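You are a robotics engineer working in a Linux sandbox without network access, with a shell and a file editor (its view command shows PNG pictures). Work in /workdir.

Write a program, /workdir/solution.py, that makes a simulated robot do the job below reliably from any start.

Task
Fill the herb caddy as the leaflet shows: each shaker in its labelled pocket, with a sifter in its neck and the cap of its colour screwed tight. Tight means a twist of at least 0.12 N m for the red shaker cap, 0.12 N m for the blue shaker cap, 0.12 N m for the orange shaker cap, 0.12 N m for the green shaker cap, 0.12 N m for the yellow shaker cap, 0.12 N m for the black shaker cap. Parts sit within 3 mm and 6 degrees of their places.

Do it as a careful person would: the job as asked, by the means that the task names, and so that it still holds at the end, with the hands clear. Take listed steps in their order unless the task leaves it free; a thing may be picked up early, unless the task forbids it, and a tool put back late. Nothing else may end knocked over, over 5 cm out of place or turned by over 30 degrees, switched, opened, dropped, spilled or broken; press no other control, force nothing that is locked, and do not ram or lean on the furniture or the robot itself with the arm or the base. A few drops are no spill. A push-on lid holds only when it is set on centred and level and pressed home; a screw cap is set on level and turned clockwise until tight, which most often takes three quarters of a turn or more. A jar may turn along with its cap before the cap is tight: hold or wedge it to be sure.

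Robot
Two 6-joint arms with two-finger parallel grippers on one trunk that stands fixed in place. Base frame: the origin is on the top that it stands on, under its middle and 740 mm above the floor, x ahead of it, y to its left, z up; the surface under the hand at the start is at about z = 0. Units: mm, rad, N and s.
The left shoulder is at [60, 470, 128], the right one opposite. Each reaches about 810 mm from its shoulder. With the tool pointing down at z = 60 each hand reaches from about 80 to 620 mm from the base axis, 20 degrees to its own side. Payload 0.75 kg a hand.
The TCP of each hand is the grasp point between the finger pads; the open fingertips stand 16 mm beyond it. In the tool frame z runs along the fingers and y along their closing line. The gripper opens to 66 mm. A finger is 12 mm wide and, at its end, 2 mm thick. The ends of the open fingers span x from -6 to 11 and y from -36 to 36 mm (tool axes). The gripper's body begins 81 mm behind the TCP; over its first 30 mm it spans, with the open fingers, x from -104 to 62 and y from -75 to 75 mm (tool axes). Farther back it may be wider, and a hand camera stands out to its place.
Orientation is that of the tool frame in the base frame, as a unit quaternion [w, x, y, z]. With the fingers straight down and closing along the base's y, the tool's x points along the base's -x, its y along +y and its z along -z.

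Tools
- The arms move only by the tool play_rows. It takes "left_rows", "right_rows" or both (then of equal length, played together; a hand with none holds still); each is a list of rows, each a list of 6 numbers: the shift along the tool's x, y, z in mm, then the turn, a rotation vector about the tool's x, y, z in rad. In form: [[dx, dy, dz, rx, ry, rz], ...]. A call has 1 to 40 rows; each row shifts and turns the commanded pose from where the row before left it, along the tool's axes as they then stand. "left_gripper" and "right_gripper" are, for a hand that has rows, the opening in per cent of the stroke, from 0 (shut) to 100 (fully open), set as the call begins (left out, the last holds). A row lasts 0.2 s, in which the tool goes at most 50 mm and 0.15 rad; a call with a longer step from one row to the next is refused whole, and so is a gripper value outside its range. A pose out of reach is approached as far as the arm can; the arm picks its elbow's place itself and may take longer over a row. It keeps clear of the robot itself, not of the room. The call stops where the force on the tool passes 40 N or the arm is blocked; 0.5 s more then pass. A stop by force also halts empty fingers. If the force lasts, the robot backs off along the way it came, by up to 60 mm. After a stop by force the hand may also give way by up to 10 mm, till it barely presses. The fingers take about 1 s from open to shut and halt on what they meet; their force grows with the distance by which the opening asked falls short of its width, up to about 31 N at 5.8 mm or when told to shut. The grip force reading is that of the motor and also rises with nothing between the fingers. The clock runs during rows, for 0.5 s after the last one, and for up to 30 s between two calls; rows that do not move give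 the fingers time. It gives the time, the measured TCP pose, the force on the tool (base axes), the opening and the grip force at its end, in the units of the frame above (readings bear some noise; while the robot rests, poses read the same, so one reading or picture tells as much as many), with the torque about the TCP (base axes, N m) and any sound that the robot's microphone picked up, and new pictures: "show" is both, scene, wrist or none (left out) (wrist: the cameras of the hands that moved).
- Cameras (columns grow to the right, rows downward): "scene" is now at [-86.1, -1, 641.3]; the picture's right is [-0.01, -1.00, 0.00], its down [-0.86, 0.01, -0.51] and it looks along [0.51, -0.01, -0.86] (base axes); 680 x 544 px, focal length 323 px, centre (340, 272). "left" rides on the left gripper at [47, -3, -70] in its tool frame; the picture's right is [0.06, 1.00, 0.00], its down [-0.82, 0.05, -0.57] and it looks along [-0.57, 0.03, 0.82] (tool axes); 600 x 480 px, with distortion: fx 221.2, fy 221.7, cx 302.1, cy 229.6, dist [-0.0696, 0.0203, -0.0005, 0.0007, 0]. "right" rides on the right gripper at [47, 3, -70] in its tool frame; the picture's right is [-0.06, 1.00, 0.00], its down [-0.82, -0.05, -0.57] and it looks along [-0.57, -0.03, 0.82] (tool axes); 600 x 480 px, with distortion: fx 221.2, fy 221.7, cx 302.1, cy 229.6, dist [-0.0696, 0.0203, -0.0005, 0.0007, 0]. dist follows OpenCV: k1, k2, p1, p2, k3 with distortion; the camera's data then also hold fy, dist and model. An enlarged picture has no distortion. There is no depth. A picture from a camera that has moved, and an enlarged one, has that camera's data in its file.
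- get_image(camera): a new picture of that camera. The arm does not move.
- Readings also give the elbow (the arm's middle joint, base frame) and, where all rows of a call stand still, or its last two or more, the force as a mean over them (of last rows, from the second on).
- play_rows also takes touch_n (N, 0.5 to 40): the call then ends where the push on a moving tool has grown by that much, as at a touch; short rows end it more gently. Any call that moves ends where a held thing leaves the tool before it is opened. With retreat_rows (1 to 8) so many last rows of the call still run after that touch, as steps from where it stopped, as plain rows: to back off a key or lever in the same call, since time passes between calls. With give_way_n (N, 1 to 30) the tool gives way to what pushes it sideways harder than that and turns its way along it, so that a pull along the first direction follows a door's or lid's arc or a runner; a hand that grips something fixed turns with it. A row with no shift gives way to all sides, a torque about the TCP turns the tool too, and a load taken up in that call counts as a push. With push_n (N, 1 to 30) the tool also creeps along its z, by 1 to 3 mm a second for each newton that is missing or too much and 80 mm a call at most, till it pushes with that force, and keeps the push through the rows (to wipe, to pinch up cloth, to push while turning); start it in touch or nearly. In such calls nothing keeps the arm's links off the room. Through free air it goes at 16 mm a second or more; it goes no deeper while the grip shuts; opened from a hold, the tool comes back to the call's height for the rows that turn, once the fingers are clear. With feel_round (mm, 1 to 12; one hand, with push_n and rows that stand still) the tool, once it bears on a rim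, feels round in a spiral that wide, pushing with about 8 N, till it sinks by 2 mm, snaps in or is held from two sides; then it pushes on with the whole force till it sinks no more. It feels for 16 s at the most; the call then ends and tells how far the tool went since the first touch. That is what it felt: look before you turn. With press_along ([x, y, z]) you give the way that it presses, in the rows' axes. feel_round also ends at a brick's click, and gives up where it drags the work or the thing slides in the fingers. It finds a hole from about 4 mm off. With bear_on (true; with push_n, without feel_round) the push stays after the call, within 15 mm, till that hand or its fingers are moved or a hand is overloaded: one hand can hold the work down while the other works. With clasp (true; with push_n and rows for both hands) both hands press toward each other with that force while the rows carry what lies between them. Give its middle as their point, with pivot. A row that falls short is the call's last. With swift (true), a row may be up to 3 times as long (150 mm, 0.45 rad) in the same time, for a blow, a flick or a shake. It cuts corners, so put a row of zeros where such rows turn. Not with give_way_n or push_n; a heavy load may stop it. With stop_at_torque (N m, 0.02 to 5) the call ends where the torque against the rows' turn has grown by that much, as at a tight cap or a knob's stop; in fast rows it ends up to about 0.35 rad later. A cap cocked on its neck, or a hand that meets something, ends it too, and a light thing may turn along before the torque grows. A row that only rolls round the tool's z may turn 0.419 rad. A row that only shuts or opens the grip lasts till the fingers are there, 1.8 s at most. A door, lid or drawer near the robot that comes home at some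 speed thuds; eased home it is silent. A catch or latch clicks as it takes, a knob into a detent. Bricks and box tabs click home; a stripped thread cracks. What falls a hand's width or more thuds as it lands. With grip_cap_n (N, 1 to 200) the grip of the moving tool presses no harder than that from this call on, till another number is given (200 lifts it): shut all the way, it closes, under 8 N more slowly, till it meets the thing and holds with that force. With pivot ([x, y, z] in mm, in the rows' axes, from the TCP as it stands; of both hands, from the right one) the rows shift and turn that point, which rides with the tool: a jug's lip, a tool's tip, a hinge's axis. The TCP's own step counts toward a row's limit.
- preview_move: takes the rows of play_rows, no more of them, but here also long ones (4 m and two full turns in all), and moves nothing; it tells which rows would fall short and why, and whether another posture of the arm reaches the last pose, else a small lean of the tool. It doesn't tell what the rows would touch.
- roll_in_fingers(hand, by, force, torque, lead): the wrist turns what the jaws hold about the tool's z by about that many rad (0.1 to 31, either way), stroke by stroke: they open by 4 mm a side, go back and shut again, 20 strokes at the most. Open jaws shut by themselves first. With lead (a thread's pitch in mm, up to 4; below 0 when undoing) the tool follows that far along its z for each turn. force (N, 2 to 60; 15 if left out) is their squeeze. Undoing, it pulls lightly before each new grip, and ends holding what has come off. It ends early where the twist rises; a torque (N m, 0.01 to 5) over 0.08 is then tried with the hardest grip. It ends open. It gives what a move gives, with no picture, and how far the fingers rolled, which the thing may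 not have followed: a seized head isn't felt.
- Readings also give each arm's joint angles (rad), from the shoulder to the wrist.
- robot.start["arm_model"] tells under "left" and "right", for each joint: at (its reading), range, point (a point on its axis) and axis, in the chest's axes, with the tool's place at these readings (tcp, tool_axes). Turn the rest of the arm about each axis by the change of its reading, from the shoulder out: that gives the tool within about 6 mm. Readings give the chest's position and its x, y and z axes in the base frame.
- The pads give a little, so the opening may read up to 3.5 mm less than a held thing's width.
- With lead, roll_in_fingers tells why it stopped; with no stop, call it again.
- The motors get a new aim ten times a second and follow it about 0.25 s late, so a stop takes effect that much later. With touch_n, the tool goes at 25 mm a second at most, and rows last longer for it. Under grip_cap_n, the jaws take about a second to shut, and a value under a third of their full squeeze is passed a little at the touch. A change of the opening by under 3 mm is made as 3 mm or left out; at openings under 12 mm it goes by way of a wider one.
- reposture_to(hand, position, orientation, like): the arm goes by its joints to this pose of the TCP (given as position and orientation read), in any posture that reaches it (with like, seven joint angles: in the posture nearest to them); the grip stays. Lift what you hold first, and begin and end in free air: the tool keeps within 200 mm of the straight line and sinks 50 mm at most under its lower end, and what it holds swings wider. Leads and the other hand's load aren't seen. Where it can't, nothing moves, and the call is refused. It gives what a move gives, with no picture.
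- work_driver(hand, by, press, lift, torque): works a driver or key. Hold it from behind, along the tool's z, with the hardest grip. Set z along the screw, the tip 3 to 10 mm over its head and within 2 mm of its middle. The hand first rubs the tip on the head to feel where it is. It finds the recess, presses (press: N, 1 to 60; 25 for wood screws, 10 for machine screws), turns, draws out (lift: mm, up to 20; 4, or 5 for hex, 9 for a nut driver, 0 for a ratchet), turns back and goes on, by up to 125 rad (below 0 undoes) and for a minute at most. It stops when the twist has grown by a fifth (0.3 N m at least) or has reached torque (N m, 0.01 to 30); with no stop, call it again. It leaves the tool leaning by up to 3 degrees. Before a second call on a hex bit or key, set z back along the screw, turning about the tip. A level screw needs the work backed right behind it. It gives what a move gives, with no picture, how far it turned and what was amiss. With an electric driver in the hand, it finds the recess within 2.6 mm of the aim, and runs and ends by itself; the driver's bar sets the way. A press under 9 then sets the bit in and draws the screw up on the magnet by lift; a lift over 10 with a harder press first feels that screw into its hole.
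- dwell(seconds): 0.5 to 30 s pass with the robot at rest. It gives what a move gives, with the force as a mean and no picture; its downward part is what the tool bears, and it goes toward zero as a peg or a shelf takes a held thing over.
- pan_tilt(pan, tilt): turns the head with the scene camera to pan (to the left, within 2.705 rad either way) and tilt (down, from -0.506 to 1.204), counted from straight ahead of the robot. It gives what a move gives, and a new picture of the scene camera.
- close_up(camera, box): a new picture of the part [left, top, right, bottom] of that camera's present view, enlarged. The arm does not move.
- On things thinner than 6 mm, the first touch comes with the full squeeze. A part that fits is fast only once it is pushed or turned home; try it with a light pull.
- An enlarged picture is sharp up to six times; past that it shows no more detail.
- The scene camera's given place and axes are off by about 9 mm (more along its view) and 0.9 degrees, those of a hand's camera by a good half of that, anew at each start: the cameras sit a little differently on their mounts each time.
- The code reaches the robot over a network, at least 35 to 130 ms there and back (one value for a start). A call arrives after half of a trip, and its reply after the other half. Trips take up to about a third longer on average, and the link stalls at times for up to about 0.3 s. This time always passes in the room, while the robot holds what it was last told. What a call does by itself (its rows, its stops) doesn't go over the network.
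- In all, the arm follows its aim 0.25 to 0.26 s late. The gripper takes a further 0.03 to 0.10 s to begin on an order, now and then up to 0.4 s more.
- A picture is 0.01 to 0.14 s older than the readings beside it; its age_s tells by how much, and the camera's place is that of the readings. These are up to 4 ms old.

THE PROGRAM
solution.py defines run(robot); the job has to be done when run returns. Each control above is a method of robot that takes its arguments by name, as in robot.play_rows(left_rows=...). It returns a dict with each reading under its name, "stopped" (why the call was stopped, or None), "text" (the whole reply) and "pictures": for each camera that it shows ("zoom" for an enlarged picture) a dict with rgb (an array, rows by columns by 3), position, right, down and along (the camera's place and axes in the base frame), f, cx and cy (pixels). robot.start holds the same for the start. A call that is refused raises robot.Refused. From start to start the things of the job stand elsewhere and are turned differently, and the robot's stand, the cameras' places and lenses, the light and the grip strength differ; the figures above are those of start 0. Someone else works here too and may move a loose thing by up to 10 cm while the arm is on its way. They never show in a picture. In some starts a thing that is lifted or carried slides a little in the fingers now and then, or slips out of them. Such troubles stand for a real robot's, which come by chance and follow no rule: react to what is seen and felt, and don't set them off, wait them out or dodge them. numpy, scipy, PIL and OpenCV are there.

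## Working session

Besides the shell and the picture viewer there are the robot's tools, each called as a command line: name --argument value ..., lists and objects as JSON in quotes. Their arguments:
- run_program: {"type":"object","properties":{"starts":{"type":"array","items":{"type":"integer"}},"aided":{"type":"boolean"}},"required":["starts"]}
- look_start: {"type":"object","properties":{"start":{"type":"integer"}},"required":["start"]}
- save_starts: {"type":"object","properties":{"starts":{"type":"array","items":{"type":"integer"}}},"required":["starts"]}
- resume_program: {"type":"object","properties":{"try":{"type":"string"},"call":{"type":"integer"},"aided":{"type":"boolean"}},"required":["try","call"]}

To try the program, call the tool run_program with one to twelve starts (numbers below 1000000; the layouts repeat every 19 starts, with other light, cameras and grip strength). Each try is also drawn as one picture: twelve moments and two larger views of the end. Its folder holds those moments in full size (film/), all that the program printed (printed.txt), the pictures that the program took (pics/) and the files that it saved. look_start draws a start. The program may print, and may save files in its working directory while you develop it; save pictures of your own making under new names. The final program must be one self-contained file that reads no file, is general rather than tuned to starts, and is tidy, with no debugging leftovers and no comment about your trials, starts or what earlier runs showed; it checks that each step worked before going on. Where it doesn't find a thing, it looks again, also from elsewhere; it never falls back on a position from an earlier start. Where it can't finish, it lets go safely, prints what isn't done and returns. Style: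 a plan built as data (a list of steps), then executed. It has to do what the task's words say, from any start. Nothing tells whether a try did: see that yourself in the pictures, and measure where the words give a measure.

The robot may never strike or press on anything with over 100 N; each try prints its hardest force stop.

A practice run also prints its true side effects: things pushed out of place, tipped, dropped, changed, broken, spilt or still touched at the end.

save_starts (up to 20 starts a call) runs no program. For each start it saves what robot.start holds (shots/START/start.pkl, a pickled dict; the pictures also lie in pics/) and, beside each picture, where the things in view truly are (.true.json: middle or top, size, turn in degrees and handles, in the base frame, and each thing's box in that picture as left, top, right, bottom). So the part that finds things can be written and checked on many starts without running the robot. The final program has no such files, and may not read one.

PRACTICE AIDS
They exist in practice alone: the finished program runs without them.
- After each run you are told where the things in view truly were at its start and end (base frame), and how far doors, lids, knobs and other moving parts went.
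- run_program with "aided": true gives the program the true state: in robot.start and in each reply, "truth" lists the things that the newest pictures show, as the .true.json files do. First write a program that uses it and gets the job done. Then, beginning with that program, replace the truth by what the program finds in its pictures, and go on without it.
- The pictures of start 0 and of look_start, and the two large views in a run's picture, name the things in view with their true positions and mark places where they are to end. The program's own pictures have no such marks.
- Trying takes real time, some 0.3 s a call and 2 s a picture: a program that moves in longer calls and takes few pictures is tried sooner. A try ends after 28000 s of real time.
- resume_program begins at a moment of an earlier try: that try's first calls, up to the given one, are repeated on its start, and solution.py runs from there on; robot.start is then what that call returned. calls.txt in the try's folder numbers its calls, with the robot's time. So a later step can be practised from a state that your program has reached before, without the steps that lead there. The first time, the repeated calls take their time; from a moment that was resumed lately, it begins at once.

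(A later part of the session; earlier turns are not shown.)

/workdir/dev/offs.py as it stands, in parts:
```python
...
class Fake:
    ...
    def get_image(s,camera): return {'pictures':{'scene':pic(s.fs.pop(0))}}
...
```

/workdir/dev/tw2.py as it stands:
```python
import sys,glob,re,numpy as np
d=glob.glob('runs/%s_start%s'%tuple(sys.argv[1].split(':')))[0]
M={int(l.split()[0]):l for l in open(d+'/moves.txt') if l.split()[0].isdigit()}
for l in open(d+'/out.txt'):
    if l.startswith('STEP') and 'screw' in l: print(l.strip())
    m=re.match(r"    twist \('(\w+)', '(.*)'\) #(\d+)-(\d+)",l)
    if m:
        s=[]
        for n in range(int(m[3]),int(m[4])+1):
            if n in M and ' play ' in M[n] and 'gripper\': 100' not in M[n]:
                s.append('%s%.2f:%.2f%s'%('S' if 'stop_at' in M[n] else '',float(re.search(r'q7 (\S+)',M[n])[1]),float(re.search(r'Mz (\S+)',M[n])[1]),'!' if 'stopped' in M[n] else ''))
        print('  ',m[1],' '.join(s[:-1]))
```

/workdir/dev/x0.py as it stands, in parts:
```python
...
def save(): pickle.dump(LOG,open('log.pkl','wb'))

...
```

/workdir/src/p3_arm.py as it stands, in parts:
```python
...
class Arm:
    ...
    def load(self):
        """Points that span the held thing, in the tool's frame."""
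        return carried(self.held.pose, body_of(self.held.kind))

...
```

```bash
cd /workdir && sed -n 223,264p runs/063_start325/out.txt | cut -c1-250; awk '$1>=460 && $1<=530' runs/063_start325/moves.txt | cut -c1-200; ls runs/062_start310/pics | grep -c true; cat runs/062_start310/pics/915_*.json | head -c 600
```

```text
STEP 14 put a sifter in the black shaker call 460 t 616.8 real 658
      see sifter None w20 [ 1.2 -3.2 -1.6  0.  -0.  -0.2] s1.00 n102 #465
    examine ('[ 176.9 -388.9    7. ]', 'slant 0') #464-465
      see sifter None w8 [-0.1 -0.2 -0.7 -0.   0.1 -0. ] s1.00 n102 #468
    !! 472 stopped in row 2 (right hand): the force on the tool passed its limit at 51 N (the readings are from after the stop); the commanded pose is now the measured one []
    !! 474 stopped in row 2 (right hand): the force on the tool passed its limit at 58 N (the readings are from after the stop); the commanded pose is now the measured one []
    !! 476 stopped in row 2 (right hand): the force on the tool passed its limit at 49 N (the readings are from after the stop); the commanded pose is now the measured one []
    !! 478 stopped in row 2 (right hand): the force on the tool passed its limit at 48 N (the readings are from after the stop); the commanded pose is now the measured one []
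    !! 480 stopped in row 2 (right hand): the force on the tool passed its limit at 52 N (the readings are from after the stop); the commanded pose is now the measured one []
    !! 482 stopped in row 2 (right hand): the force on the tool passed its limit at 50 N (the readings are from after the stop); the commanded pose is now the measured one []
put a sifter in the black shaker: the fingers did not close on the sifter
    gather ([], []) #495-495
    survey ([], []) #489-495
      see sifter None w20 [ 1.1 -2.2 -0.8  0.   0.   0.2] s1.00 n98 #498
    examine ('[ 183.6 -440.7    7.4]', 'slant 0') #497-498
      see sifter None w8 [-0.3 -0.  -0.7  0.  -0.  -0.1] s1.00 n102 #501
      see sifter None w8 [-0.7 -0.3 -0.7  0.2 -0.1  0.1] s1.00 n94 #507
    check_held [ 0.7 -0.1 24.9] y-0.0 t17.0 p17 #506-507
    pick ('right', 'sifter', None, '[ 182.5 -438.5    1.2] y14.2 t0.1', 34.0) #495-507
      see sifter None w8 [ 0.5 -2.7 -0.7 -0.2  1.2  6.4] s0.99 n95 #512
    check_held [ 2.5  0.2 25.4] y-6.4 t16.9 p17 #511-512
    touch_down ('[166.3 -38.2   7.2]', 'slant 1', 'pitch 17', '[ 1.2  1.6  0.5  0.7 -0.   0.2]') #512-514
    set_down [166.3 -38.1   0. ] y111.5 t0.0 #507-517
      see sifter None w20 [-0.5 -0.2  0.   0.1 -0.   0.7] s1.00 n98 #519
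    examine ('[165.8 -38.4   7. ]', 'slant 0') #518-519
      see sifter None w8 [ 0.   0.  -0.5 -0.  -0.  -0.1] s1.00 n100 #521
      see sifter None w8 [ 0.1 -0.  -0.  -0.1 -0.5 -0.2] s0.99 n91 #527
    check_held [ 3.1 -0.1 23.6] y-14.9 t0.5 p-0 #526-527
    pick ('right', 'sifter', None, '[166.3 -38.1   0. ] y111.5 t0.0', 34.0) #517-527
    check_caddy [1.6 0.3 0.2 0.1] #529-530
      see shaker black w2 [ 0.  -0.7  0.2 -0.  -0.   1.8] s0.58 n49 #531
      see sifter None w8 [ 0.1 -0.1 -0.2 -0.2 -0.2  0.1] s0.99 n91 #532
    check_held [ 3.  -0.1 23.7] y-15.1 t0.3 p0 #531-532
    dip ('9.9', '[-0.6 -0.4 -8.3]', [-6.8, -9.6, -1.2]) #541-542
    dip ('3.7', '[ 0.3  0.5 -0.7]', [2.9, 3.0, 2.9]) #542-543
    dip ('7.2', '[-0.2  0.1 -3. ]', [-3.4, -5.3, 2.1]) #543-544
      see sifter None w8 [ 0.   0.   0.  -0.  -0.2 -0.1] s1.00 n92 #545
    check_held [ 3.  -0.1 23.7] y-15.0 t0.5 p0 #544-545
    lower (True, '[ 0.2  0.5  0.2 -0.4 -0. ]', 'r542') #532-545
      see sifter black w10 [ 0.   1.   0.  -0.1  0.  -0.2] s1.00 n100 #550
    confirm [-0.8 -0.5 68. ] y-50.2 t0.1 #548-550
STEP 15 put a sifter in the yellow shaker call 550 t 717.6 real 784
461 617.8 repo left 0 {} [357.5, 62.6, 134.1] q7 1.717 F [4.3, -6.2, 1.9] Mz 0.02 op 46.9 0.1  
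462 623.6 play left 26 {} [307.4, 391.6, 225.5] q7 0.002 F [6.0, -1.6, 1.9] Mz 0.02 op 46.9 0.0  
463 624.4 repo right 0 {} [297.8, -404.7, 220.0] q7 -0.017 F [-5.6, -0.7, -4.0] Mz 0.03 op 46.9 0.1  
464 626.4 play right 7 {'right_gripper': 71.21212121212122} [201.3, -368.8, 129.5] q7 -0.063 F [0.5, -0.3, 3.2] Mz -0.01 op 46.9 0.0  
466 627.3 repo right 0 {} [201.3, -368.9, 129.3] q7 -0.065 F [-0.3, 0.4, -0.4] Mz 0.02 op 46.9 0.1  
467 628.8 play right 5 {'right_gripper': 71.21212121212122} [184.5, -387.7, 40.8] q7 -0.077 F [1.4, -0.2, 2.6] Mz -0.01 op 46.9 0.0  
469 630.3 play right 4 {} [182.8, -388.8, 25.0] q7 -0.047 F [-6.7, -2.0, 39.9] Mz -0.17 op 46.6 0.1  
470 631.3 play right 2 {} [183.0, -388.6, 24.7] q7 -0.044 F [-11.4, -6.7, 47.4] Mz -0.17 op 46.6 0.0  
471 632.2 play right 2 {} [183.1, -388.6, 24.7] q7 -0.038 F [-3.5, -0.1, 46.2] Mz -0.25 op 46.6 0.0  
472 633.3 play right 2 {} [183.6, -388.4, 25.2] q7 -0.035 F [0.1, 1.4, 10.3] Mz -0.02 op 46.6 0.1 stopped in row 2 (right hand): the force on the tool passed its limit at 51 N (the readings are from a
473 634.0 repo right 0 {} [183.6, -388.4, 25.2] q7 -0.035 F [-2.8, -0.1, 15.3] Mz -0.02 op 46.9 0.1  
474 635.0 play right 2 {} [183.6, -388.4, 25.1] q7 -0.031 F [-1.4, 0.2, 10.1] Mz 0.05 op 46.6 0.1 stopped in row 2 (right hand): the force on the tool passed its limit at 58 N (the readings are from a
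475 635.8 repo right 0 {} [183.6, -388.4, 25.1] q7 -0.031 F [-3.0, -2.0, 18.4] Mz -0.01 op 46.9 0.0  
476 636.8 play right 2 {} [183.6, -388.5, 25.3] q7 -0.031 F [-2.3, -0.6, 3.5] Mz 0.05 op 46.9 0.0 stopped in row 2 (right hand): the force on the tool passed its limit at 49 N (the readings are from a
477 637.5 repo right 0 {} [183.6, -388.5, 25.3] q7 -0.033 F [-1.6, -0.4, 13.2] Mz -0.04 op 46.9 0.1  
478 638.5 play right 2 {} [183.9, -388.4, 25.2] q7 -0.03 F [1.3, 1.5, 8.0] Mz -0.01 op 46.9 0.0 stopped in row 2 (right hand): the force on the tool passed its limit at 48 N (the readings are from aft
479 639.3 repo right 0 {} [183.9, -388.4, 25.2] q7 -0.03 F [-2.4, -0.6, 13.0] Mz -0.04 op 46.9 0.2  
480 640.3 play right 2 {} [184.5, -388.2, 25.7] q7 -0.033 F [1.2, 1.8, 8.3] Mz -0.05 op 46.6 0.0 stopped in row 2 (right hand): the force on the tool passed its limit at 52 N (the readings are from af
481 641.0 repo right 0 {} [184.6, -388.2, 25.6] q7 -0.031 F [-1.2, -0.2, 15.1] Mz -0.07 op 46.9 0.1  
482 642.1 play right 2 {} [184.5, -388.3, 25.5] q7 -0.031 F [-1.3, 1.1, 11.7] Mz 0.05 op 46.6 0.0 stopped in row 2 (right hand): the force on the tool passed its limit at 50 N (the readings are from a
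483 647.6 play right 1 {'right_gripper': 0.0} [186.4, -384.9, 28.9] q7 -0.028 F [-3.0, 1.7, 24.2] Mz -0.08 op 18.7 32.7  
484 649.2 play right 1 {'right_gripper': 48.03030303030303} [186.7, -385.0, 29.4] q7 -0.026 F [-0.1, -0.1, 0.8] Mz 0.0 op 32.0 0.1  
485 650.0 repo right 0 {} [186.9, -384.3, 28.4] q7 -0.04 F [-0.5, -0.2, 3.2] Mz 0.04 op 32.0 0.0  
486 651.9 play right 7 {} [185.0, -385.2, 125.1] q7 -0.051 F [0.5, 0.5, -4.7] Mz -0.01 op 32.0 0.1  
487 652.9 play left 2 {} [306.7, 392.0, 223.8] q7 0.002 F [-3.7, 1.9, -2.5] Mz -0.04 op 46.9 0.0  
488 654.2 play left 1 {'left_gripper': 90.75757575757575} [306.5, 392.2, 223.8] q7 0.0 F [-2.7, 1.9, -1.4] Mz -0.03 op 59.8 0.2  
489 655.2 play left 2 {} [306.6, 392.1, 223.8] q7 0.0 F [-3.1, 0.7, 0.2] Mz 0.01 op 59.8 0.0  
490 656.0 repo right 0 {} [186.2, -383.9, 124.1] q7 -0.065 F [0.2, 0.7, 3.0] Mz -0.02 op 32.0 0.2  
491 658.3 play right 9 {} [301.6, -404.0, 212.9] q7 -0.038 F [-4.3, -1.6, -2.7] Mz 0.04 op 32.0 0.1  
496 660.7 repo right 0 {} [303.7, -403.3, 212.6] q7 -0.045 F [2.3, 0.7, 2.7] Mz 0.0 op 32.0 0.1  
497 662.3 play right 5 {'right_gripper': 71.21212121212122} [223.3, -435.1, 128.0] q7 -0.042 F [0.8, 0.6, 3.2] Mz 0.01 op 46.9 0.0  
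499 663.2 repo right 0 {} [223.2, -435.0, 127.2] q7 -0.051 F [-0.4, -0.4, 1.9] Mz 0.02 op 46.9 0.0  
500 664.7 play right 5 {'right_gripper': 71.21212121212122} [197.1, -442.7, 36.4] q7 -0.047 F [1.4, 0.7, 2.9] Mz 0.03 op 46.9 0.1  
502 666.0 play right 3 {} [189.7, -443.1, 17.7] q7 -0.038 F [2.7, -0.2, 1.1] Mz 0.02 op 46.9 0.1  
503 667.0 play right 2 {} [190.4, -442.8, 21.2] q7 -0.035 F [2.3, 1.6, -4.4] Mz 0.04 op 46.9 0.0  
504 668.4 play right 1 {'right_gripper': 0.0} [191.0, -443.1, 21.9] q7 -0.035 F [-1.9, 0.0, 0.0] Mz -0.08 op 34.0 32.9  
505 669.6 play right 3 {} [195.4, -441.0, 36.0] q7 -0.031 F [0.7, -0.9, -5.4] Mz 0.04 op 34.0 33.0  
506 670.3 repo right 0 {} [195.6, -441.0, 36.2] q7 -0.031 F [0.8, -0.1, 0.6] Mz -0.02 op 34.0 33.4  
508 673.6 play right 12 {} [192.9, -356.6, 113.4] q7 -0.089 F [0.6, 0.8, 3.0] Mz 0.0 op 34.0 33.1  
509 676.2 play right 10 {} [180.0, -240.8, 59.0] q7 -0.176 F [-3.6, -5.9, 0.2] Mz -0.02 op 34.0 33.0  
510 678.0 play right 6 {} [171.5, -122.3, 57.6] q7 -0.307 F [-2.2, -6.9, -0.6] Mz -0.01 op 34.0 33.2  
511 679.7 play right 6 {} [166.7, -43.0, 42.1] q7 -0.412 F [0.8, 1.7, 3.5] Mz -0.01 op 34.0 32.7  
513 681.3 play right 4 {} [164.6, -37.1, 26.6] q7 -0.386 F [0.3, -4.0, 1.9] Mz -0.06 op 34.0 32.7  
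514 682.9 play right 5 {} [164.3, -35.5, 22.3] q7 -0.386 F [0.8, 1.2, 3.1] Mz 0.06 op 34.0 32.6  
515 683.8 play right 2 {} [163.8, -35.6, 22.3] q7 -0.387 F [0.4, 3.1, -1.5] Mz 0.01 op 34.0 33.2  
516 684.8 play right 1 {'right_gripper': 71.21212121212122} [164.1, -35.7, 22.4] q7 -0.387 F [1.1, 3.4, -1.4] Mz -0.04 op 46.9 0.1  
517 686.7 play right 7 {} [162.9, -35.3, 129.9] q7 -0.429 F [-0.5, 0.8, -4.0] Mz -0.01 op 46.9 0.1  
518 688.3 play right 5 {'right_gripper': 71.21212121212122} [167.0, -41.2, 132.5] q7 -0.356 F [2.8, 9.9, 1.0] Mz 0.03 op 46.9 0.0  
520 689.9 play right 4 {'right_gripper': 71.21212121212122} [167.2, -40.6, 43.0] q7 -0.375 F [-0.8, 0.9, 2.6] Mz 0.03 op 46.9 0.0  
522 691.3 play right 4 {} [168.5, -41.3, 24.3] q7 -0.363 F [0.5, 1.2, 3.3] Mz -0.01 op 46.9 0.1  
523 692.3 play right 2 {} [166.5, -41.8, 22.5] q7 -0.367 F [-0.6, -5.0, 1.2] Mz 0.01 op 46.9 0.0  
524 693.5 play right 1 {'right_gripper': 0.0} [166.2, -41.6, 22.5] q7 -0.37 F [-0.9, -2.3, 4.5] Mz 0.01 op 34.0 33.1  
525 694.6 play right 3 {} [166.2, -41.3, 38.7] q7 -0.37 F [-0.9, 0.9, -4.8] Mz 0.01 op 34.0 32.6  
526 695.4 repo right 0 {} [166.8, -40.6, 38.8] q7 -0.37 F [1.2, 3.4, 0.6] Mz 0.0 op 34.0 32.5  
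528 698.7 play right 12 {} [272.0, -29.7, 132.8] q7 0.072 F [-4.8, -7.7, -1.7] Mz 0.01 op 34.0 33.2  
529 701.3 play right 10 {} [365.0, -17.2, 134.1] q7 0.461 F [-8.5, -11.9, -4.1] Mz -0.02 op 34.0 33.1  
0
{"position": [326.6, 279.1, 201.4], "right": [0.6905, 0.7217, 0.0479], "down": [0.5589, -0.5745, 0.598], "along": [0.4592, -0.3861, -0.8001], "f": 754.5, "cx": 302.5, "cy": 552.2, "age_s": 0.122}
```

```bash
cd /workdir && ls runs/063_start325/pics | grep -E '^(46[0-9]|49[0-9])_.*png'; python3 - <<'P'
from PIL import Image
import glob
fs=[glob.glob('runs/063_start325/pics/%d_*.png'%n)[0] for n in (465,468,495,498)]
ims=[Image.open(f).convert('RGB') for f in fs]
ims=[i.resize((int(i.width*480/i.height),480)) for i in ims]
W=sum(i.width for i in ims[:2]); W=max(W,sum(i.width for i in ims[2:]))
m=Image.new('RGB',(W,960))
x=0
for i in ims[:2]: m.paste(i,(x,0)); x+=i.width
x=0
for i in ims[2:]: m.paste(i,(x,480)); x+=i.width
m.save('/tmp/m.png'); print(fs)
P
```

```text
460_zoom.png
469_zoom.png
492_left.png
493_zoom.png
494_zoom.png
499_zoom.pngTraceback (most recent call last):
  File "<stdin>", line 3, in <module>
IndexError: list index out of range
```

View /tmp/m.png

```text
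The path /tmp/m.png does not exist. Please provide a valid path.
```

```bash
cd /workdir && ls runs/063_start325/pics | head -30 | tr '\n' ' '; ls runs/063_start325/pics | wc -l; sed -n 460,475p runs/063_start325/calls.txt | cut -c1-200
```

```text
000_left.json 000_left.png 000_right.json 000_right.png 000_scene.json 000_scene.png 006_scene.json 006_scene.png 007_zoom.json 007_zoom.png 008_zoom.json 008_zoom.png 009_zoom.json 009_zoom.png 013_right.json 013_right.png 017_right.json 017_right.png 020_right.json 020_right.png 024_right.json 024_right.png 028_right.json 028_right.png 031_right.json 031_right.png 035_right.json 035_right.png 039_right.json 039_right.png 562
460 616.9 s close_up
461 617.8 s reposture_to
462 623.6 s play_rows
463 624.4 s reposture_to
464 626.4 s play_rows
465 626.4 s close_up
466 627.3 s reposture_to
467 628.8 s play_rows
468 628.9 s close_up
469 630.3 s play_rows
470 631.3 s play_rows
471 632.2 s play_rows
472 633.3 s play_rows
473 634.0 s reposture_to
474 635.0 s play_rows
475 635.8 s reposture_to
```

```bash
cd /workdir && python3 - <<'P'
from PIL import Image
import glob
fs=[glob.glob('runs/063_start325/pics/%d_*.png'%n)[0] for n in (469,499,493,494)]
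ims=[Image.open(f).convert('RGB') for f in fs]
ims=[i.resize((int(i.width*480/i.height),480)) for i in ims]
W=sum(i.width for i in ims[:2]); W=max(W,sum(i.width for i in ims[2:]))
m=Image.new('RGB',(W,960))
x=0
for i in ims[:2]: m.paste(i,(x,0)); x+=i.width
x=0
for i in ims[2:]: m.paste(i,(x,480)); x+=i.width
m.save('/tmp/m.png'); print(fs,m.size)
P
```

```text
['runs/063_start325/pics/469_zoom.png', 'runs/063_start325/pics/499_zoom.png', 'runs/063_start325/pics/493_zoom.png', 'runs/063_start325/pics/494_zoom.png'] (1202, 960)
```

View /tmp/m.png

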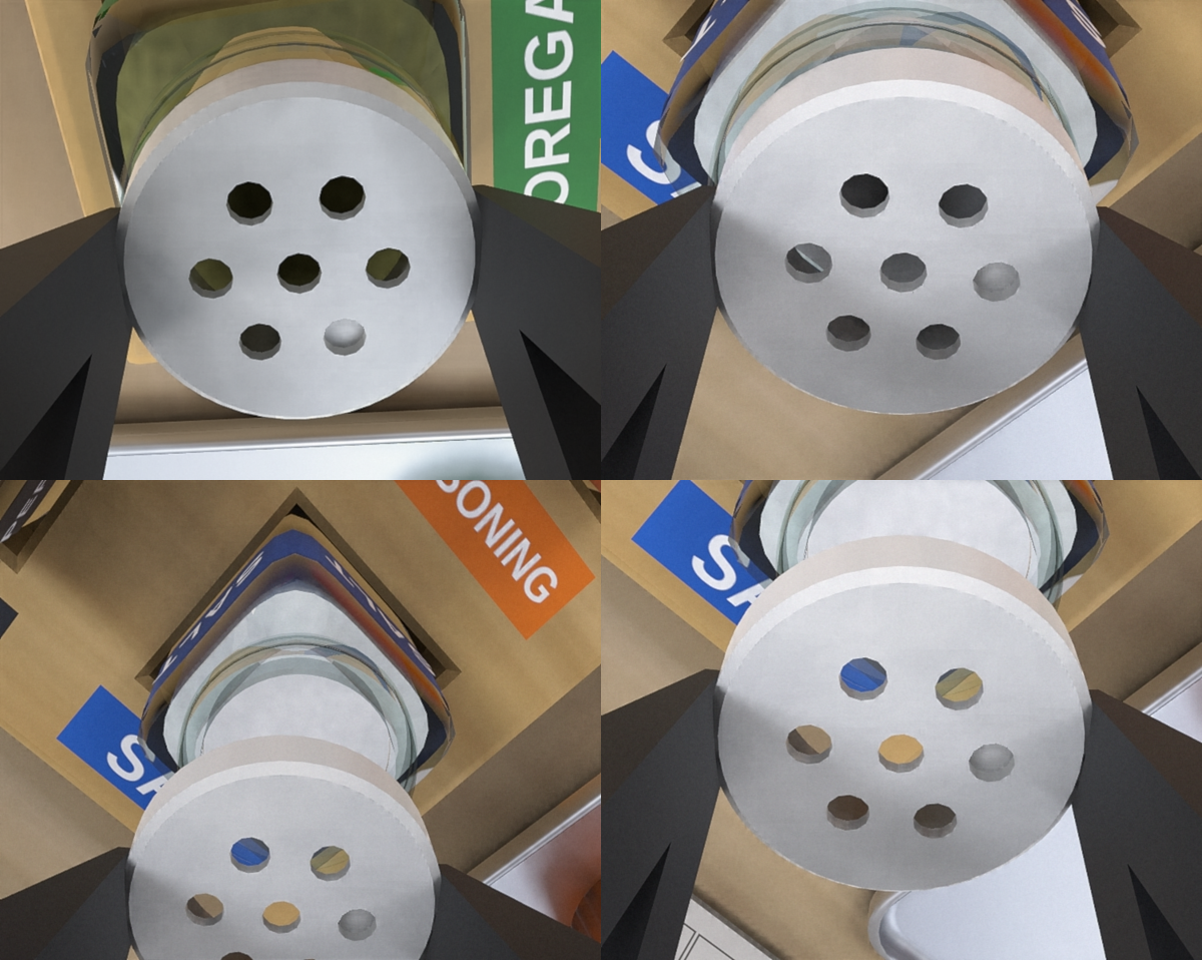

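```bash
cd /workdir && python3 - <<'P'
from PIL import Image
import glob,json,numpy as np,os
L=[]
for f in sorted(glob.glob('runs/063_start325/pics/*.json'),key=lambda f:int(os.path.basename(f).split('_')[0])):
    n=int(os.path.basename(f).split('_')[0])
    if 500<n<575:
        d=json.load(open(f)); print(os.path.basename(f),d.get('position'),d.get('f'))
P
```

```text
503_left.json [328.8, 26.8, 205.8] 221.2
504_zoom.json [328.8, 26.9, 206.2] 967.0
509_zoom.json [174.2, -387.2, 208.7] 748.7
512_zoom.json [157.2, -405.3, 119.9] 1020.2
537_scene.json [-89.7, -3.4, 638.0] 336.9
538_zoom.json [-89.7, -3.4, 638.0] 818.2
539_zoom.json [-89.7, -3.4, 638.0] 852.5
540_zoom.json [-89.7, -3.4, 638.0] 874.4
543_zoom.json [195.8, -439.8, 209.2] 767.6
546_zoom.json [170.3, -446.8, 118.1] 971.0
552_zoom.json [166.9, -445.3, 117.2] 959.2
557_zoom.json [169.7, -69.7, 122.9] 959.2
564_zoom.json [168.3, -89.4, 202.7] 747.4
566_zoom.json [169.1, -89.1, 112.9] 1028.1
573_zoom.json [168.6, -89.4, 108.7] 996.2
```

```bash
cd /workdir && python3 - <<'P'
from PIL import Image
import glob
fs=[glob.glob('runs/063_start325/pics/%d_*.png'%n)[0] for n in (509,512,540,543)]
ims=[Image.open(f).convert('RGB') for f in fs]
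ims=[i.resize((int(i.width*480/i.height),480)) for i in ims]
W=sum(i.width for i in ims[:2]); W=max(W,sum(i.width for i in ims[2:]))
m=Image.new('RGB',(W,960))
x=0
for i in ims[:2]: m.paste(i,(x,0)); x+=i.width
x=0
for i in ims[2:]: m.paste(i,(x,480)); x+=i.width
m.save('/tmp/m.png'); print(fs,m.size)
P
```

```text
['runs/063_start325/pics/509_zoom.png', 'runs/063_start325/pics/512_zoom.png', 'runs/063_start325/pics/540_zoom.png', 'runs/063_start325/pics/543_zoom.png'] (1202, 960)
```

View /tmp/m.png

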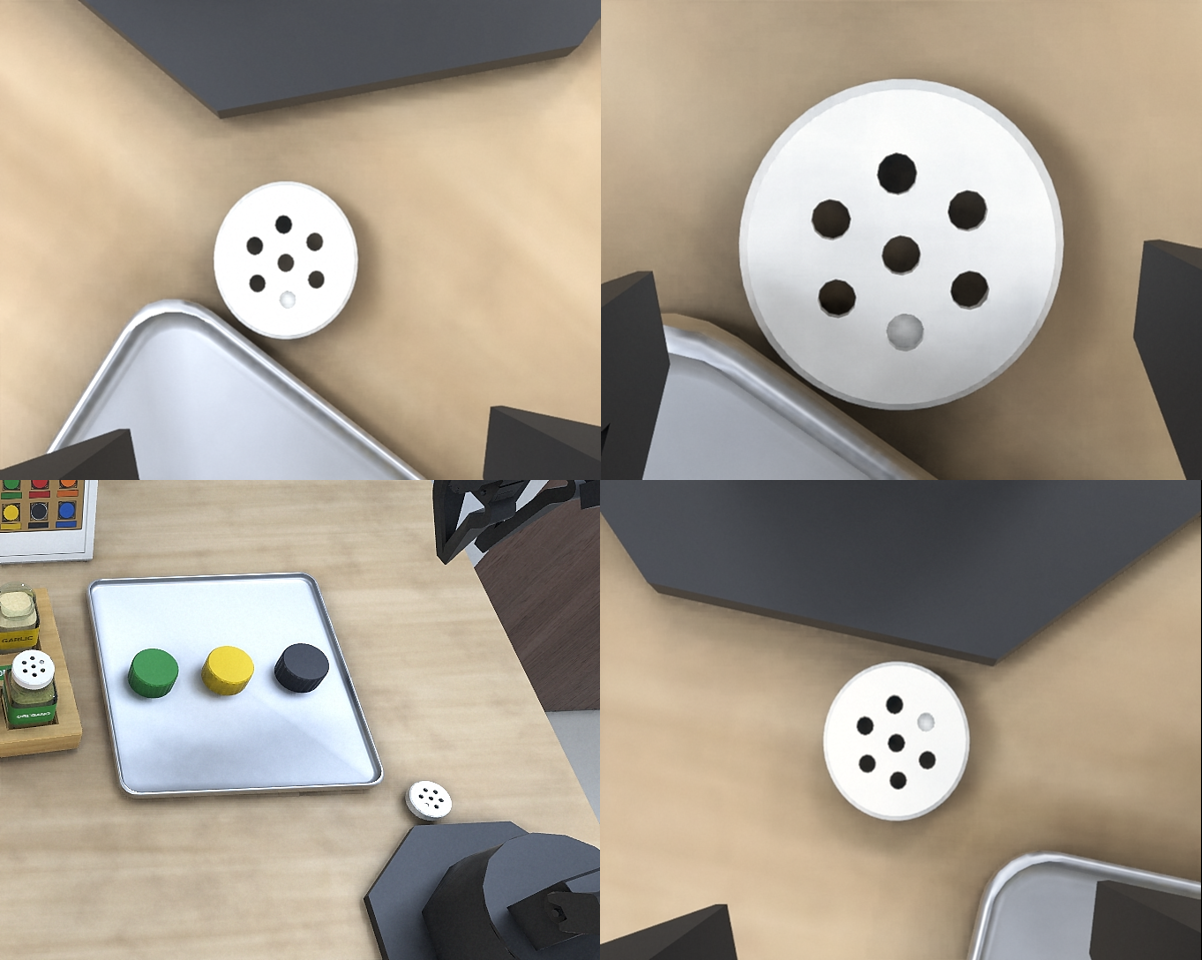

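```bash
cd /workdir && cat > /tmp/z2.py <<'P'
def run(robot):
    def show(tag,r=None):
        p=robot.get_image(camera='left'); T={t['name']:t for t in p['truth']}
        g=lambda n:(T[n]['yaw'],T[n]['centre'],T[n]['tilt']) if n in T else None
        print(tag,r and (r['left_joint angles'][6],r['left_moment'][2],r['left_wrist_force']),'caddy',g('bamboo herb caddy'),'jar',g('salt shaker'),'cap',g('blue shaker cap'))
    S=[0.0]*6
    show('start')
    for i in range(15):
        r=robot.play_rows(left_rows=[[0,0,0,0,0,0.025],S]); show('step%d'%i,r)
    for i in range(4):
        r=robot.play_rows(left_rows=[[0,0,0,0,0,-0.0475],S]); show('back%d'%i,r)
    r=robot.play_rows(left_rows=[S],left_gripper=100); show('open',r)
P
cp /tmp/z2.py solution.py
```

```text
(no output)
```

resume_program --try "062_start310" --call 894 --aided true

```text
start 310: the program ran to its end; ended at 1342 s after 41 calls; force stops 0; side effects: none; picture: runs/064_start310/film.png
truly, at the start (base frame, mm): bamboo herb caddy middle [352.0, -29.0, 17.0], turned 178.0 degrees; garlic shaker middle [431.0, 326.0, 41.0], turned -92.0 degrees; white sifter middle [285.0, 317.0, 11.0], turned -87.0 degrees; oregano shaker middle [435.0, 254.0, 41.0], turned -83.0 degrees; white sifter middle [289.0, 245.0, 11.0], turned -87.0 degrees; salt shaker middle [439.0, 182.0, 41.0], turned -79.0 degrees; white sifter middle [294.0, 173.0, 11.0], turned -87.0 degrees; chilli shaker middle [449.0, -226.0, 41.0], turned -93.0 degrees; white sifter middle [303.0, -231.0, 11.0], turned -88.0 degrees; pepper shaker middle [452.0, -298.0, 41.0], turned -84.0 degrees; white sifter middle [306.0, -303.0, 11.0], turned -88.0 degrees; seasoning shaker middle [454.0, -370.0, 41.0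], turned -80.0 degrees; white sifter middle [288.0, -362.0, 11.0], turned 40.0 degrees; red shaker cap middle [358.0, 321.0, 15.0], turned -87.0 degrees; blue shaker cap middle [362.0, 250.0, 15.0], turned -87.0 degrees; orange shaker cap middle [366.0, 178.0, 15.0], turned -87.0 degrees
truly, at the end (base frame, mm): bamboo herb caddy middle [332.0, -64.0, 17.0], turned 179.0 degrees; garlic shaker middle [408.0, -35.0, 49.0], turned 179.0 degrees; white sifter middle [407.0, -34.0, 87.0], turned -150.0 degrees; oregano shaker middle [407.0, -116.0, 49.0], turned 178.0 degrees; white sifter middle [333.0, -33.0, 87.0], turned -151.0 degrees; salt shaker middle [257.0, -30.0, 49.0], turned 178.0 degrees; chilli shaker middle [331.0, -115.0, 49.0], turned 177.0 degrees; pepper shaker middle [333.0, -33.0, 49.0], turned 179.0 degrees; seasoning shaker middle [255.0, -112.0, 49.0], turned -2.0 degrees; red shaker cap middle [331.0, -115.0, 86.0], turned -134.0 degrees; blue shaker cap middle [257.0, -30.0, 86.0], turned -173.0 degrees; orange shaker cap middle [255.0, -112.0, 86.0], turned -149.0 degrees; green shaker cap middle [407.0, -116.0, 86.0], turned -92.0 degrees; yellow shaker cap middle [379.0, -301.0, 15.0], turned -88.0 degrees; black shaker cap middle [381.0, -373.0, 15.0], turned -88.0 degrees; second steel tray middle [378.0, -301.0, 6.0], turned -88.0 degrees
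p (-167.0, [256.0, -30.0, 86.0], 0)
step4 (-1.028, 0.03, [0.8, -1.6, -1.1]) caddy (179.0, [332.0, -64.0, 17.0], 0) jar (172.0, [257.0, -30.0, 49.0], 0) cap (-170.0, [256.0, -30.0, 86.0], 0)
step5 (-1.049, 0.08, [1.5, -2.7, 1.8]) caddy (179.0, [332.0, -64.0, 17.0], 0) jar (172.0, [257.0, -30.0, 49.0], 0) cap (-171.0, [256.0, -30.0, 86.0], 0)
step6 (-1.07, 0.05, [-2.3, 4.9, -2.4]) caddy (179.0, [332.0, -64.0, 17.0], 0) jar (173.0, [257.0, -30.0, 49.0], 0) cap (-172.0, [256.0, -30.0, 86.0], 0)
step7 (-1.096, 0.04, [-2.1, 9.1, -3.3]) caddy (179.0, [332.0, -64.0, 17.0], 0) jar (173.0, [257.0, -30.0, 49.0], 0) cap (-174.0, [256.0, -30.0, 86.0], 0)
step8 (-1.127, 0.04, [-3.3, 10.5, -4.1]) caddy (179.0, [332.0, -64.0, 17.0], 0) jar (173.0, [257.0, -30.0, 49.0], 0) cap (-175.0, [257.0, -30.0, 86.0], 0)
step9 (-1.147, 0.03, [2.3, -5.5, 4.2]) caddy (179.0, [332.0, -64.0, 17.0], 0) jar (173.0, [257.0, -30.0, 49.0], 0) cap (-176.0, [257.0, -30.0, 86.0], 0)
step10 (-1.175, 0.05, [-2.6, 9.0, -3.6]) caddy (179.0, [332.0, -64.0, 17.0], 0) jar (173.0, [257.0, -30.0, 49.0], 0) cap (-178.0, [257.0, -30.0, 86.0], 0)
step11 (-1.197, 0.06, [1.8, -3.7, 2.6]) caddy (179.0, [332.0, -64.0, 17.0], 0) jar (172.0, [257.0, -30.0, 49.0], 0) cap (-179.0, [257.0, -30.0, 86.0], 0)
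step12 (-1.203, 0.26, [-3.0, 9.9, -5.6]) caddy (179.0, [332.0, -64.0, 17.0], 0) jar (172.0, [257.0, -30.0, 49.0], 0) cap (-180.0, [257.0, -30.0, 86.0], 0)
step13 (-1.208, 0.36, [-4.4, 11.1, -5.2]) caddy (179.0, [332.0, -64.0, 17.0], 0) jar (172.0, [257.0, -30.0, 49.0], 0) cap (-180.0, [257.0, -30.0, 86.0], 0)
step14 (-1.215, 0.56, [1.7, -6.6, 3.9]) caddy (179.0, [332.0, -64.0, 17.0], 0) jar (172.0, [257.0, -30.0, 49.0], 0) cap (180.0, [257.0, -30.0, 86.0], 0)
back0 (-1.215, 0.17, [-1.9, 6.1, -1.6]) caddy (179.0, [332.0, -64.0, 17.0], 0) jar (172.0, [257.0, -30.0, 49.0], 0) cap (180.0, [257.0, -30.0, 86.0], 0)
back1 (-1.203, -0.12, [-0.1, 0.1, -0.7]) caddy (179.0, [332.0, -64.0, 17.0], 0) jar (172.0, [257.0, -30.0, 49.0], 0) cap (-179.0, [257.0, -30.0, 86.0], 0)
back2 (-1.145, -0.01, [-3.1, 10.2, -3.3]) caddy (179.0, [332.0, -64.0, 17.0], 0) jar (175.0, [256.0, -30.0, 49.0], 0) cap (-176.0, [256.0, -30.0, 86.0], 0)
back3 (-1.093, 0.01, [0.6, -1.1, 0.1]) caddy (179.0, [332.0, -64.0, 17.0], 0) jar (178.0, [257.0, -30.0, 49.0], 0) cap (-173.0, [256.0, -30.0, 86.0], 0)
open (-1.093, 0.04, [1.0, -2.3, 1.7]) caddy (179.0, [332.0, -64.0, 17.0], 0) jar (178.0, [257.0, -30.0, 49.0], 0) cap (-173.0, [257.0, -30.0, 86.0], 0)
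```

```bash
cd /workdir && head -8 runs/064_start310/printed.txt | cut -c1-220; grep -E "YAW.*(before|after)" runs/063_start310/out.txt | head -20; python3 dev/tw2.py 062:310
```

```text
start None caddy (179.0, [332.0, -64.0, 17.0], 0) jar (174.0, [256.0, -30.0, 49.0], 1) cap (-163.0, [256.0, -30.0, 86.0], 1)
step0 (-0.923, 0.03, [-2.1, 5.5, -2.8]) caddy (179.0, [332.0, -64.0, 17.0], 0) jar (173.0, [256.0, -30.0, 49.0], 1) cap (-164.0, [256.0, -30.0, 86.0], 1)
step1 (-0.934, 0.16, [-3.0, 6.6, -4.9]) caddy (179.0, [332.0, -64.0, 17.0], 0) jar (173.0, [256.0, -30.0, 49.0], 1) cap (-164.0, [256.0, -30.0, 86.0], 1)
step2 (-0.958, 0.15, [-1.3, 4.5, -3.5]) caddy (179.0, [332.0, -64.0, 17.0], 0) jar (172.0, [257.0, -30.0, 49.0], 0) cap (-166.0, [256.0, -30.0, 86.0], 0)
step3 (-0.979, 0.22, [-0.6, 1.7, -1.5]) caddy (179.0, [332.0, -64.0, 17.0], 0) jar (172.0, [257.0, -30.0, 49.0], 0) cap (-167.0, [256.0, -30.0, 86.0], 0)
step4 (-1.028, 0.03, [0.8, -1.6, -1.1]) caddy (179.0, [332.0, -64.0, 17.0], 0) jar (172.0, [257.0, -30.0, 49.0], 0) cap (-170.0, [256.0, -30.0, 86.0], 0)
step5 (-1.049, 0.08, [1.5, -2.7, 1.8]) caddy (179.0, [332.0, -64.0, 17.0], 0) jar (172.0, [257.0, -30.0, 49.0], 0) cap (-171.0, [256.0, -30.0, 86.0], 0)
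step6 (-1.07, 0.05, [-2.3, 4.9, -2.4]) caddy (179.0, [332.0, -64.0, 17.0], 0) jar (173.0, [257.0, -30.0, 49.0], 0) cap (-172.0, [256.0, -30.0, 86.0], 0)
  YAW orange before (-1.0, 178.0, 47.0) -2.800
  YAW orange after (-3.0, 178.0, 83.0) 2.857
  YAW orange before (-3.0, 178.0, 83.0) -2.796
  YAW orange after (-1.0, 177.0, -134.0) 0.960
  YAW red before (-1.0, 177.0, 59.0) -2.791
  YAW red after (-4.0, 177.0, 95.0) 2.840
  YAW red before (-5.0, 177.0, 95.0) -2.805
  YAW red after (0.0, 177.0, -119.0) 0.904
  YAW green before (0.0, 177.0, []) -2.800
  YAW green after (0.0, 177.0, []) 2.845
  YAW green before (-1.0, 177.0, []) -2.800
  YAW green after (1.0, 177.0, []) 0.963
  YAW blue before (1.0, 177.0, 25.0) -2.798
  YAW blue after (0.0, 177.0, 58.0) 2.845
  YAW blue before (0.0, 177.0, 58.0) -2.800
  YAW blue after (0.0, 177.0, -156.0) 0.920
  YAW black before (1.0, 177.0, []) -2.800
  YAW black after (0.0, 177.0, []) 2.843
  YAW black before (0.0, 177.0, []) -2.803
  YAW black after (1.0, 177.0, []) 1.203
STEP 16 screw the orange cap tight call 616 t 828.5 real 824
   loose S0.98:0.03 S2.85:0.05 2.85:-0.01
   TIGHT -2.80:0.00 S0.64:-0.01! 0.66:0.03 0.68:-0.01 0.69:0.11 0.72:0.14 0.74:0.12 0.76:0.16 S1.04:-0.02! 1.04:0.11 1.06:0.27 1.06:0.38 0.95:0.00
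STEP 17 screw the red cap tight call 693 t 964.5 real 1033
   loose S1.00:0.00 S2.84:0.09 2.85:-0.06
   TIGHT -2.80:0.04 S0.70:-0.06! 0.71:0.04 0.73:0.07 0.76:0.14 0.79:0.02 0.81:0.04 0.82:0.18 S1.10:0.02! 1.10:0.21 1.10:0.34 1.11:0.58 0.99:-0.09
STEP 18 screw the green cap tight call 795 t 1138.2 real 1284
   loose S1.01:0.05 S2.85:0.05 2.85:0.02
   TIGHT -2.80:0.00 S0.92:-0.05! 0.93:0.06 0.94:0.19 0.96:0.20 0.98:0.26 1.00:0.23 1.03:0.23 1.06:0.25 1.08:0.22 1.11:0.20 1.13:0.21 1.16:0.21 1.18:0.27 1.20:0.34 1.22:0.41 1.10:0.01
STEP 19 screw the blue cap tight call 853 t 1237.0 real 1463
   loose S-1.01:0.02 S-2.86:0.06 -2.86:0.01
   TIGHT 2.81:0.07 S-0.92:-0.03! -0.93:0.04 -0.93:0.15 -0.96:0.20 -0.98:0.18 -1.03:0.06 -1.05:0.02 -1.08:0.01 -1.10:0.05 -1.12:0.05 -1.15:0.07 -1.17:0.05 -1.20:0.08 -1.20:0.29 -1.21:0.35 -1.22:0.56 -1.10:-0.05
STEP 20 screw the black cap tight call 915 t 1339.2 real 1640
   loose S1.00:0.05 S2.85:0.01 2.85:0.02
   TIGHT -2.81:0.03 S0.73:-0.02! 0.74:0.03 0.76:0.03 0.78:0.20 0.80:0.20 0.82:0.17 0.85:0.25 0.87:0.24 0.90:0.23 0.92:0.24 0.94:0.25 0.96:0.22 0.99:0.26 1.01:0.34 1.01:0.46 0.90:0.01
STEP 21 screw the yellow cap tight call 977 t 1441.8 real 1849
   loose S1.00:0.04 S2.85:0.03 2.86:0.03
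   TIGHT -2.80:0.01 S0.85:-0.03! 0.86:0.04 0.88:0.00 0.90:0.14 0.92:0.17 0.94:0.17 0.97:0.18 S1.26:-0.15! 1.25:0.04 1.26:0.21 1.27:0.43 1.15:-0.05
```

```bash
cd /workdir && cat > solution.py <<'P'
def run(robot):
    def show(tag,r=None):
        p=robot.get_image(camera='left'); T={t['name']:t for t in p['truth']}
        g=lambda n:(T[n]['yaw'],T[n]['centre'],T[n]['tilt']) if n in T else None
        print(tag,r and (r['left_joint angles'][6],r['left_moment'][2],r['left_wrist_force']),'caddy',g('bamboo herb caddy'),'jar',g('salt shaker'),'cap',g('blue shaker cap'))
    S=[0.0]*6
    L=[]
    for i in range(15):
        r=robot.play_rows(left_rows=[[0,0,0,0,0,0.025],S]); L.append((r['left_joint angles'][6],r['left_moment'][2]))
    print(L)
    r=robot.play_rows(left_rows=[[0,0,0,0,0,-0.0475]]*4+[S]); show('back',r)
    r=robot.play_rows(left_rows=[S],left_gripper=100); show('open',r)
P
```

```text
(no output)
```

resume_program --try "062_start310" --call 894 --aided true

```text
start 310: the program ran to its end; ended at 1337 s after 19 calls; force stops 0; side effects: none; picture: runs/065_start310/film.png
truly, at the start (base frame, mm): bamboo herb caddy middle [352.0, -29.0, 17.0], turned 178.0 degrees; garlic shaker middle [431.0, 326.0, 41.0], turned -92.0 degrees; white sifter middle [285.0, 317.0, 11.0], turned -87.0 degrees; oregano shaker middle [435.0, 254.0, 41.0], turned -83.0 degrees; white sifter middle [289.0, 245.0, 11.0], turned -87.0 degrees; salt shaker middle [439.0, 182.0, 41.0], turned -79.0 degrees; white sifter middle [294.0, 173.0, 11.0], turned -87.0 degrees; chilli shaker middle [449.0, -226.0, 41.0], turned -93.0 degrees; white sifter middle [303.0, -231.0, 11.0], turned -88.0 degrees; pepper shaker middle [452.0, -298.0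, 41.0], turned -84.0 degrees; white sifter middle [306.0, -303.0, 11.0], turned -88.0 degrees; seasoning shaker middle [454.0, -370.0, 41.0], turned -80.0 degrees; white sifter middle [288.0, -362.0, 11.0], turned 40.0 degrees; red shaker cap middle [358.0, 321.0, 15.0], turned -87.0 degrees; blue shaker cap middle [362.0, 250.0, 15.0], turned -87.0 degrees; orange shaker cap middle [366.0, 178.0, 15.0], turned -87.0 degrees
truly, at the end (base frame, mm): bamboo herb caddy middle [332.0, -64.0, 17.0], turned 179.0 degrees; garlic shaker middle [408.0, -35.0, 49.0], turned 179.0 degrees; white sifter middle [407.0, -34.0, 87.0], turned -150.0 degrees; oregano shaker middle [407.0, -116.0, 49.0], turned 178.0 degrees; white sifter middle [333.0, -33.0, 87.0], turned -151.0 degrees; salt shaker middle [257.0, -30.0, 49.0], turned 172.0 degrees; chilli shaker middle [331.0, -115.0, 49.0], turned 177.0 degrees; pepper shaker middle [333.0, -33.0, 49.0], turned 179.0 degrees; seasoning shaker middle [255.0, -112.0, 49.0], turned -2.0 degrees; red shaker cap middle [331.0, -115.0, 86.0], turned -134.0 degrees; blue shaker cap middle [257.0, -30.0, 86.0], turned -173.0 degrees; orange shaker cap middle [255.0, -112.0, 86.0], turned -149.0 degrees; green shaker cap middle [407.0, -116.0, 86.0], turned -92.0 degrees; yellow shaker cap middle [379.0, -301.0, 15.0], turned -88.0 degrees; black shaker cap middle [381.0, -373.0, 15.0], turned -88.0 degrees; second steel tray middle [378.0, -301.0, 6.0], turned -88.0 degrees
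[(-0.925, 0.02), (-0.934, 0.15), (-0.956, 0.22), (-0.977, 0.19), (-1.026, 0.05), (-1.049, 0.02), (-1.075, 0.03), (-1.094, 0.04), (-1.124, 0.05), (-1.154, 0.04), (-1.171, 0.04), (-1.197, 0.09), (-1.204, 0.26), (-1.208, 0.4), (-1.215, 0.56)]
back (-1.098, -0.04, [-2.8, 6.8, -2.0]) caddy (179.0, [332.0, -64.0, 17.0], 0) jar (172.0, [257.0, -30.0, 49.0], 0) cap (-173.0, [257.0, -30.0, 86.0], 0)
open (-1.091, 0.0, [-2.3, 8.1, -1.2]) caddy (179.0, [332.0, -64.0, 17.0], 0) jar (172.0, [257.0, -30.0, 49.0], 0) cap (-173.0, [257.0, -30.0, 86.0], 0)
```

```bash
cd /workdir && cat > solution.py <<'P'
def run(robot):
    def rel():
        p=robot.get_image(camera='left'); T={t['name']:t for t in p['truth']}
        j,c=T['salt shaker']['yaw'],T['blue shaker cap']['yaw']
        return 'jar %.0f rel %.0f'%((j-179+180)%360-180,(c-j+180)%360-180)
    S=[0.0]*6
    def roll(a,n=1):
        r=robot.play_rows(left_rows=[[0,0,0,0,0,a/n]]*n+[S]); return r['left_joint angles'][6],r['left_moment'][2]
    for i in range(15): q=roll(0.025)
    print('tight',q,rel())
    for i in range(34):
        q=roll(-0.015); print(' back',q,rel())
    for i in range(30):
        q=roll(0.02); print(' fore',q,rel())
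        if q[1]>0.33: break
    for i in range(30):
        q=roll(-0.015); print(' back',q,rel())
P
```

```text
(no output)
```

resume_program --try "062_start310" --call 894 --aided true

```text
start 310: the program ran to its end; ended at 1436 s after 194 calls; force stops 0; side effects: hs salt cap is still touched; picture: runs/066_start310/film.png
truly, at the start (base frame, mm): bamboo herb caddy middle [352.0, -29.0, 17.0], turned 178.0 degrees; garlic shaker middle [431.0, 326.0, 41.0], turned -92.0 degrees; white sifter middle [285.0, 317.0, 11.0], turned -87.0 degrees; oregano shaker middle [435.0, 254.0, 41.0], turned -83.0 degrees; white sifter middle [289.0, 245.0, 11.0], turned -87.0 degrees; salt shaker middle [439.0, 182.0, 41.0], turned -79.0 degrees; white sifter middle [294.0, 173.0, 11.0], turned -87.0 degrees; chilli shaker middle [449.0, -226.0, 41.0], turned -93.0 degrees; white sifter middle [303.0, -231.0, 11.0], turned -88.0 degrees; pepper shaker middle [452.0, -298.0, 41.0], turned -84.0 degrees; white sifter middle [306.0, -303.0, 11.0], turned -88.0 degrees; seasoning shaker middle [454.0, -370.0, 41.0], turned -80.0 degrees; white sifter middle [288.0, -362.0, 11.0], turned 40.0 degrees; red shaker cap middle [358.0, 321.0, 15.0], turned -87.0 degrees; blue shaker cap middle [362.0, 250.0, 15.0], turned -87.0 degrees; orange shaker cap middle [366.0, 178.0, 15.0], turned -87.0 degrees
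truly, at the end (base frame, mm): bamboo herb caddy middle [332.0, -64.0, 17.0], turned 179.0 degrees; garlic shaker middle [408.0, -35.0, 49.0], turned 179.0 degrees; white sifter middle [407.0, -34.0, 87.0], turned -150.0 degrees; oregano shaker middle [407.0, -116.0, 49.0], turned 178.0 degrees; white sifter middle [333.0, -33.0, 87.0], turned -151.0 degrees; salt shaker middle [257.0, -30.0, 49.0], turned -175.0 degrees; chilli shaker middle [331.0, -115.0, 49.0], turned 177.0 degrees; pepper shaker middle [333.0, -33.0, 49.0], turned 179.0 degrees; seasoning shaker middle [255.0, -112.0, 49.0], turned -2.0 degrees; red shaker cap middle [331.0, -115.0, 86.0], turned -134.0 degrees; blue shaker cap middle [256.0, -30.0, 86.0], turned -158.0 degrees; orange shaker cap middle [255.0, -112.0, 86.0], turned -149.0 degrees; green shaker cap middle [407.0, -116.0, 86.0], turned -92.0 degrees; yellow shaker cap middle [379.0, -301.0, 15.0], turned -88.0 degrees; black shaker cap middle [381.0, -373.0, 15.0], turned -88.0 degrees; second steel tray middle [378.0, -301.0, 6.0], turned -88.0 degrees
jar 2 rel 8
 back (-1.037, -0.07) jar 3 rel 8
 back (-1.016, -0.04) jar 4 rel 8
 back (-1.005, -0.05) jar 5 rel 8
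 back (-0.995, -0.07) jar 5 rel 9
 back (-0.983, -0.12) jar 6 rel 8
 back (-0.981, -0.21) jar 6 rel 8
 back (-0.942, -0.04) jar 6 rel 10
 back (-0.932, -0.02) jar 6 rel 11
 back (-0.909, -0.01) jar 6 rel 12
 back (-0.899, -0.07) jar 6 rel 13
 back (-0.887, -0.04) jar 6 rel 14
 back (-0.866, -0.09) jar 6 rel 15
 back (-0.852, -0.05) jar 6 rel 16
 back (-0.84, 0.0) jar 6 rel 16
 back (-0.826, -0.06) jar 6 rel 17
 back (-0.813, -0.04) jar 6 rel 18
 back (-0.791, -0.06) jar 6 rel 19
 back (-0.78, -0.04) jar 6 rel 20
 fore (-0.782, 0.06) jar 6 rel 20
 fore (-0.806, 0.06) jar 5 rel 19
 fore (-0.827, -0.01) jar 5 rel 18
 fore (-0.85, 0.06) jar 5 rel 17
 fore (-0.862, 0.0) jar 5 rel 16
 fore (-0.885, 0.03) jar 5 rel 15
 fore (-0.908, 0.01) jar 4 rel 14
 fore (-0.923, 0.03) jar 4 rel 13
 fore (-0.949, 0.0) jar 3 rel 13
 fore (-0.967, 0.01) jar 2 rel 13
 fore (-0.99, 0.0) jar 0 rel 14
 fore (-1.009, 0.0) jar -1 rel 14
 fore (-1.028, 0.06) jar -1 rel 12
 fore (-1.047, 0.03) jar -1 rel 11
 fore (-1.068, 0.07) jar -1 rel 10
 fore (-1.087, 0.06) jar -1 rel 9
 fore (-1.11, 0.01) jar -2 rel 9
 fore (-1.131, 0.0) jar -3 rel 9
 fore (-1.152, 0.0) jar -4 rel 8
 fore (-1.164, 0.03) jar -5 rel 9
 fore (-1.187, 0.03) jar -6 rel 8
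 fore (-1.201, 0.11) jar -7 rel 9
 fore (-1.204, 0.24) jar -7 rel 8
 fore (-1.21, 0.3) jar -7 rel 8
 fore (-1.215, 0.46) jar -7 rel 8
 back (-1.216, 0.37) jar -7 rel 8
 back (-1.216, 0.3) jar -7 rel 8
 back (-1.215, 0.21) jar -7 rel 8
 back (-1.21, 0.04) jar -7 rel 8
 back (-1.203, -0.06) jar -7 rel 9
 back (-1.183, 0.0) jar -6 rel 9
 back (-1.164, -0.05) jar -5 rel 9
 back (-1.159, -0.01) jar -4 rel 8
 back (-1.141, -0.01) jar -3 rel 8
 back (-1.126, 0.01) jar -2 rel 8
 back (-1.11, -0.01) jar -1 rel 8
 back (-1.093, -0.04) jar -1 rel 9
 back (-1.075, 0.03) jar 1 rel 8
 back (-1.065, 0.02) jar 1 rel 8
 back (-1.049, 0.02) jar 2 rel 8
 back (-1.033, -0.02) jar 3 rel 8
 back (-1.021, -0.01) jar 4 rel 8
 back (-1.007, -0.02) jar 4 rel 9
 back (-0.993, 0.0) jar 5 rel 8
 back (-0.984, -0.07) jar 6 rel 8
 back (-0.977, -0.2) jar 6 rel 8
 back (-0.946, -0.06) jar 6 rel 10
 back (-0.932, -0.05) jar 6 rel 11
 back (-0.918, -0.07) jar 6 rel 12
 back (-0.901, -0.02) jar 5 rel 14
 back (-0.887, -0.05) jar 5 rel 14
 back (-0.874, -0.01) jar 6 rel 14
 back (-0.857, -0.03) jar 6 rel 15
 back (-0.845, -0.02) jar 6 rel 16
 back (-0.826, 0.01) jar 6 rel 17
```

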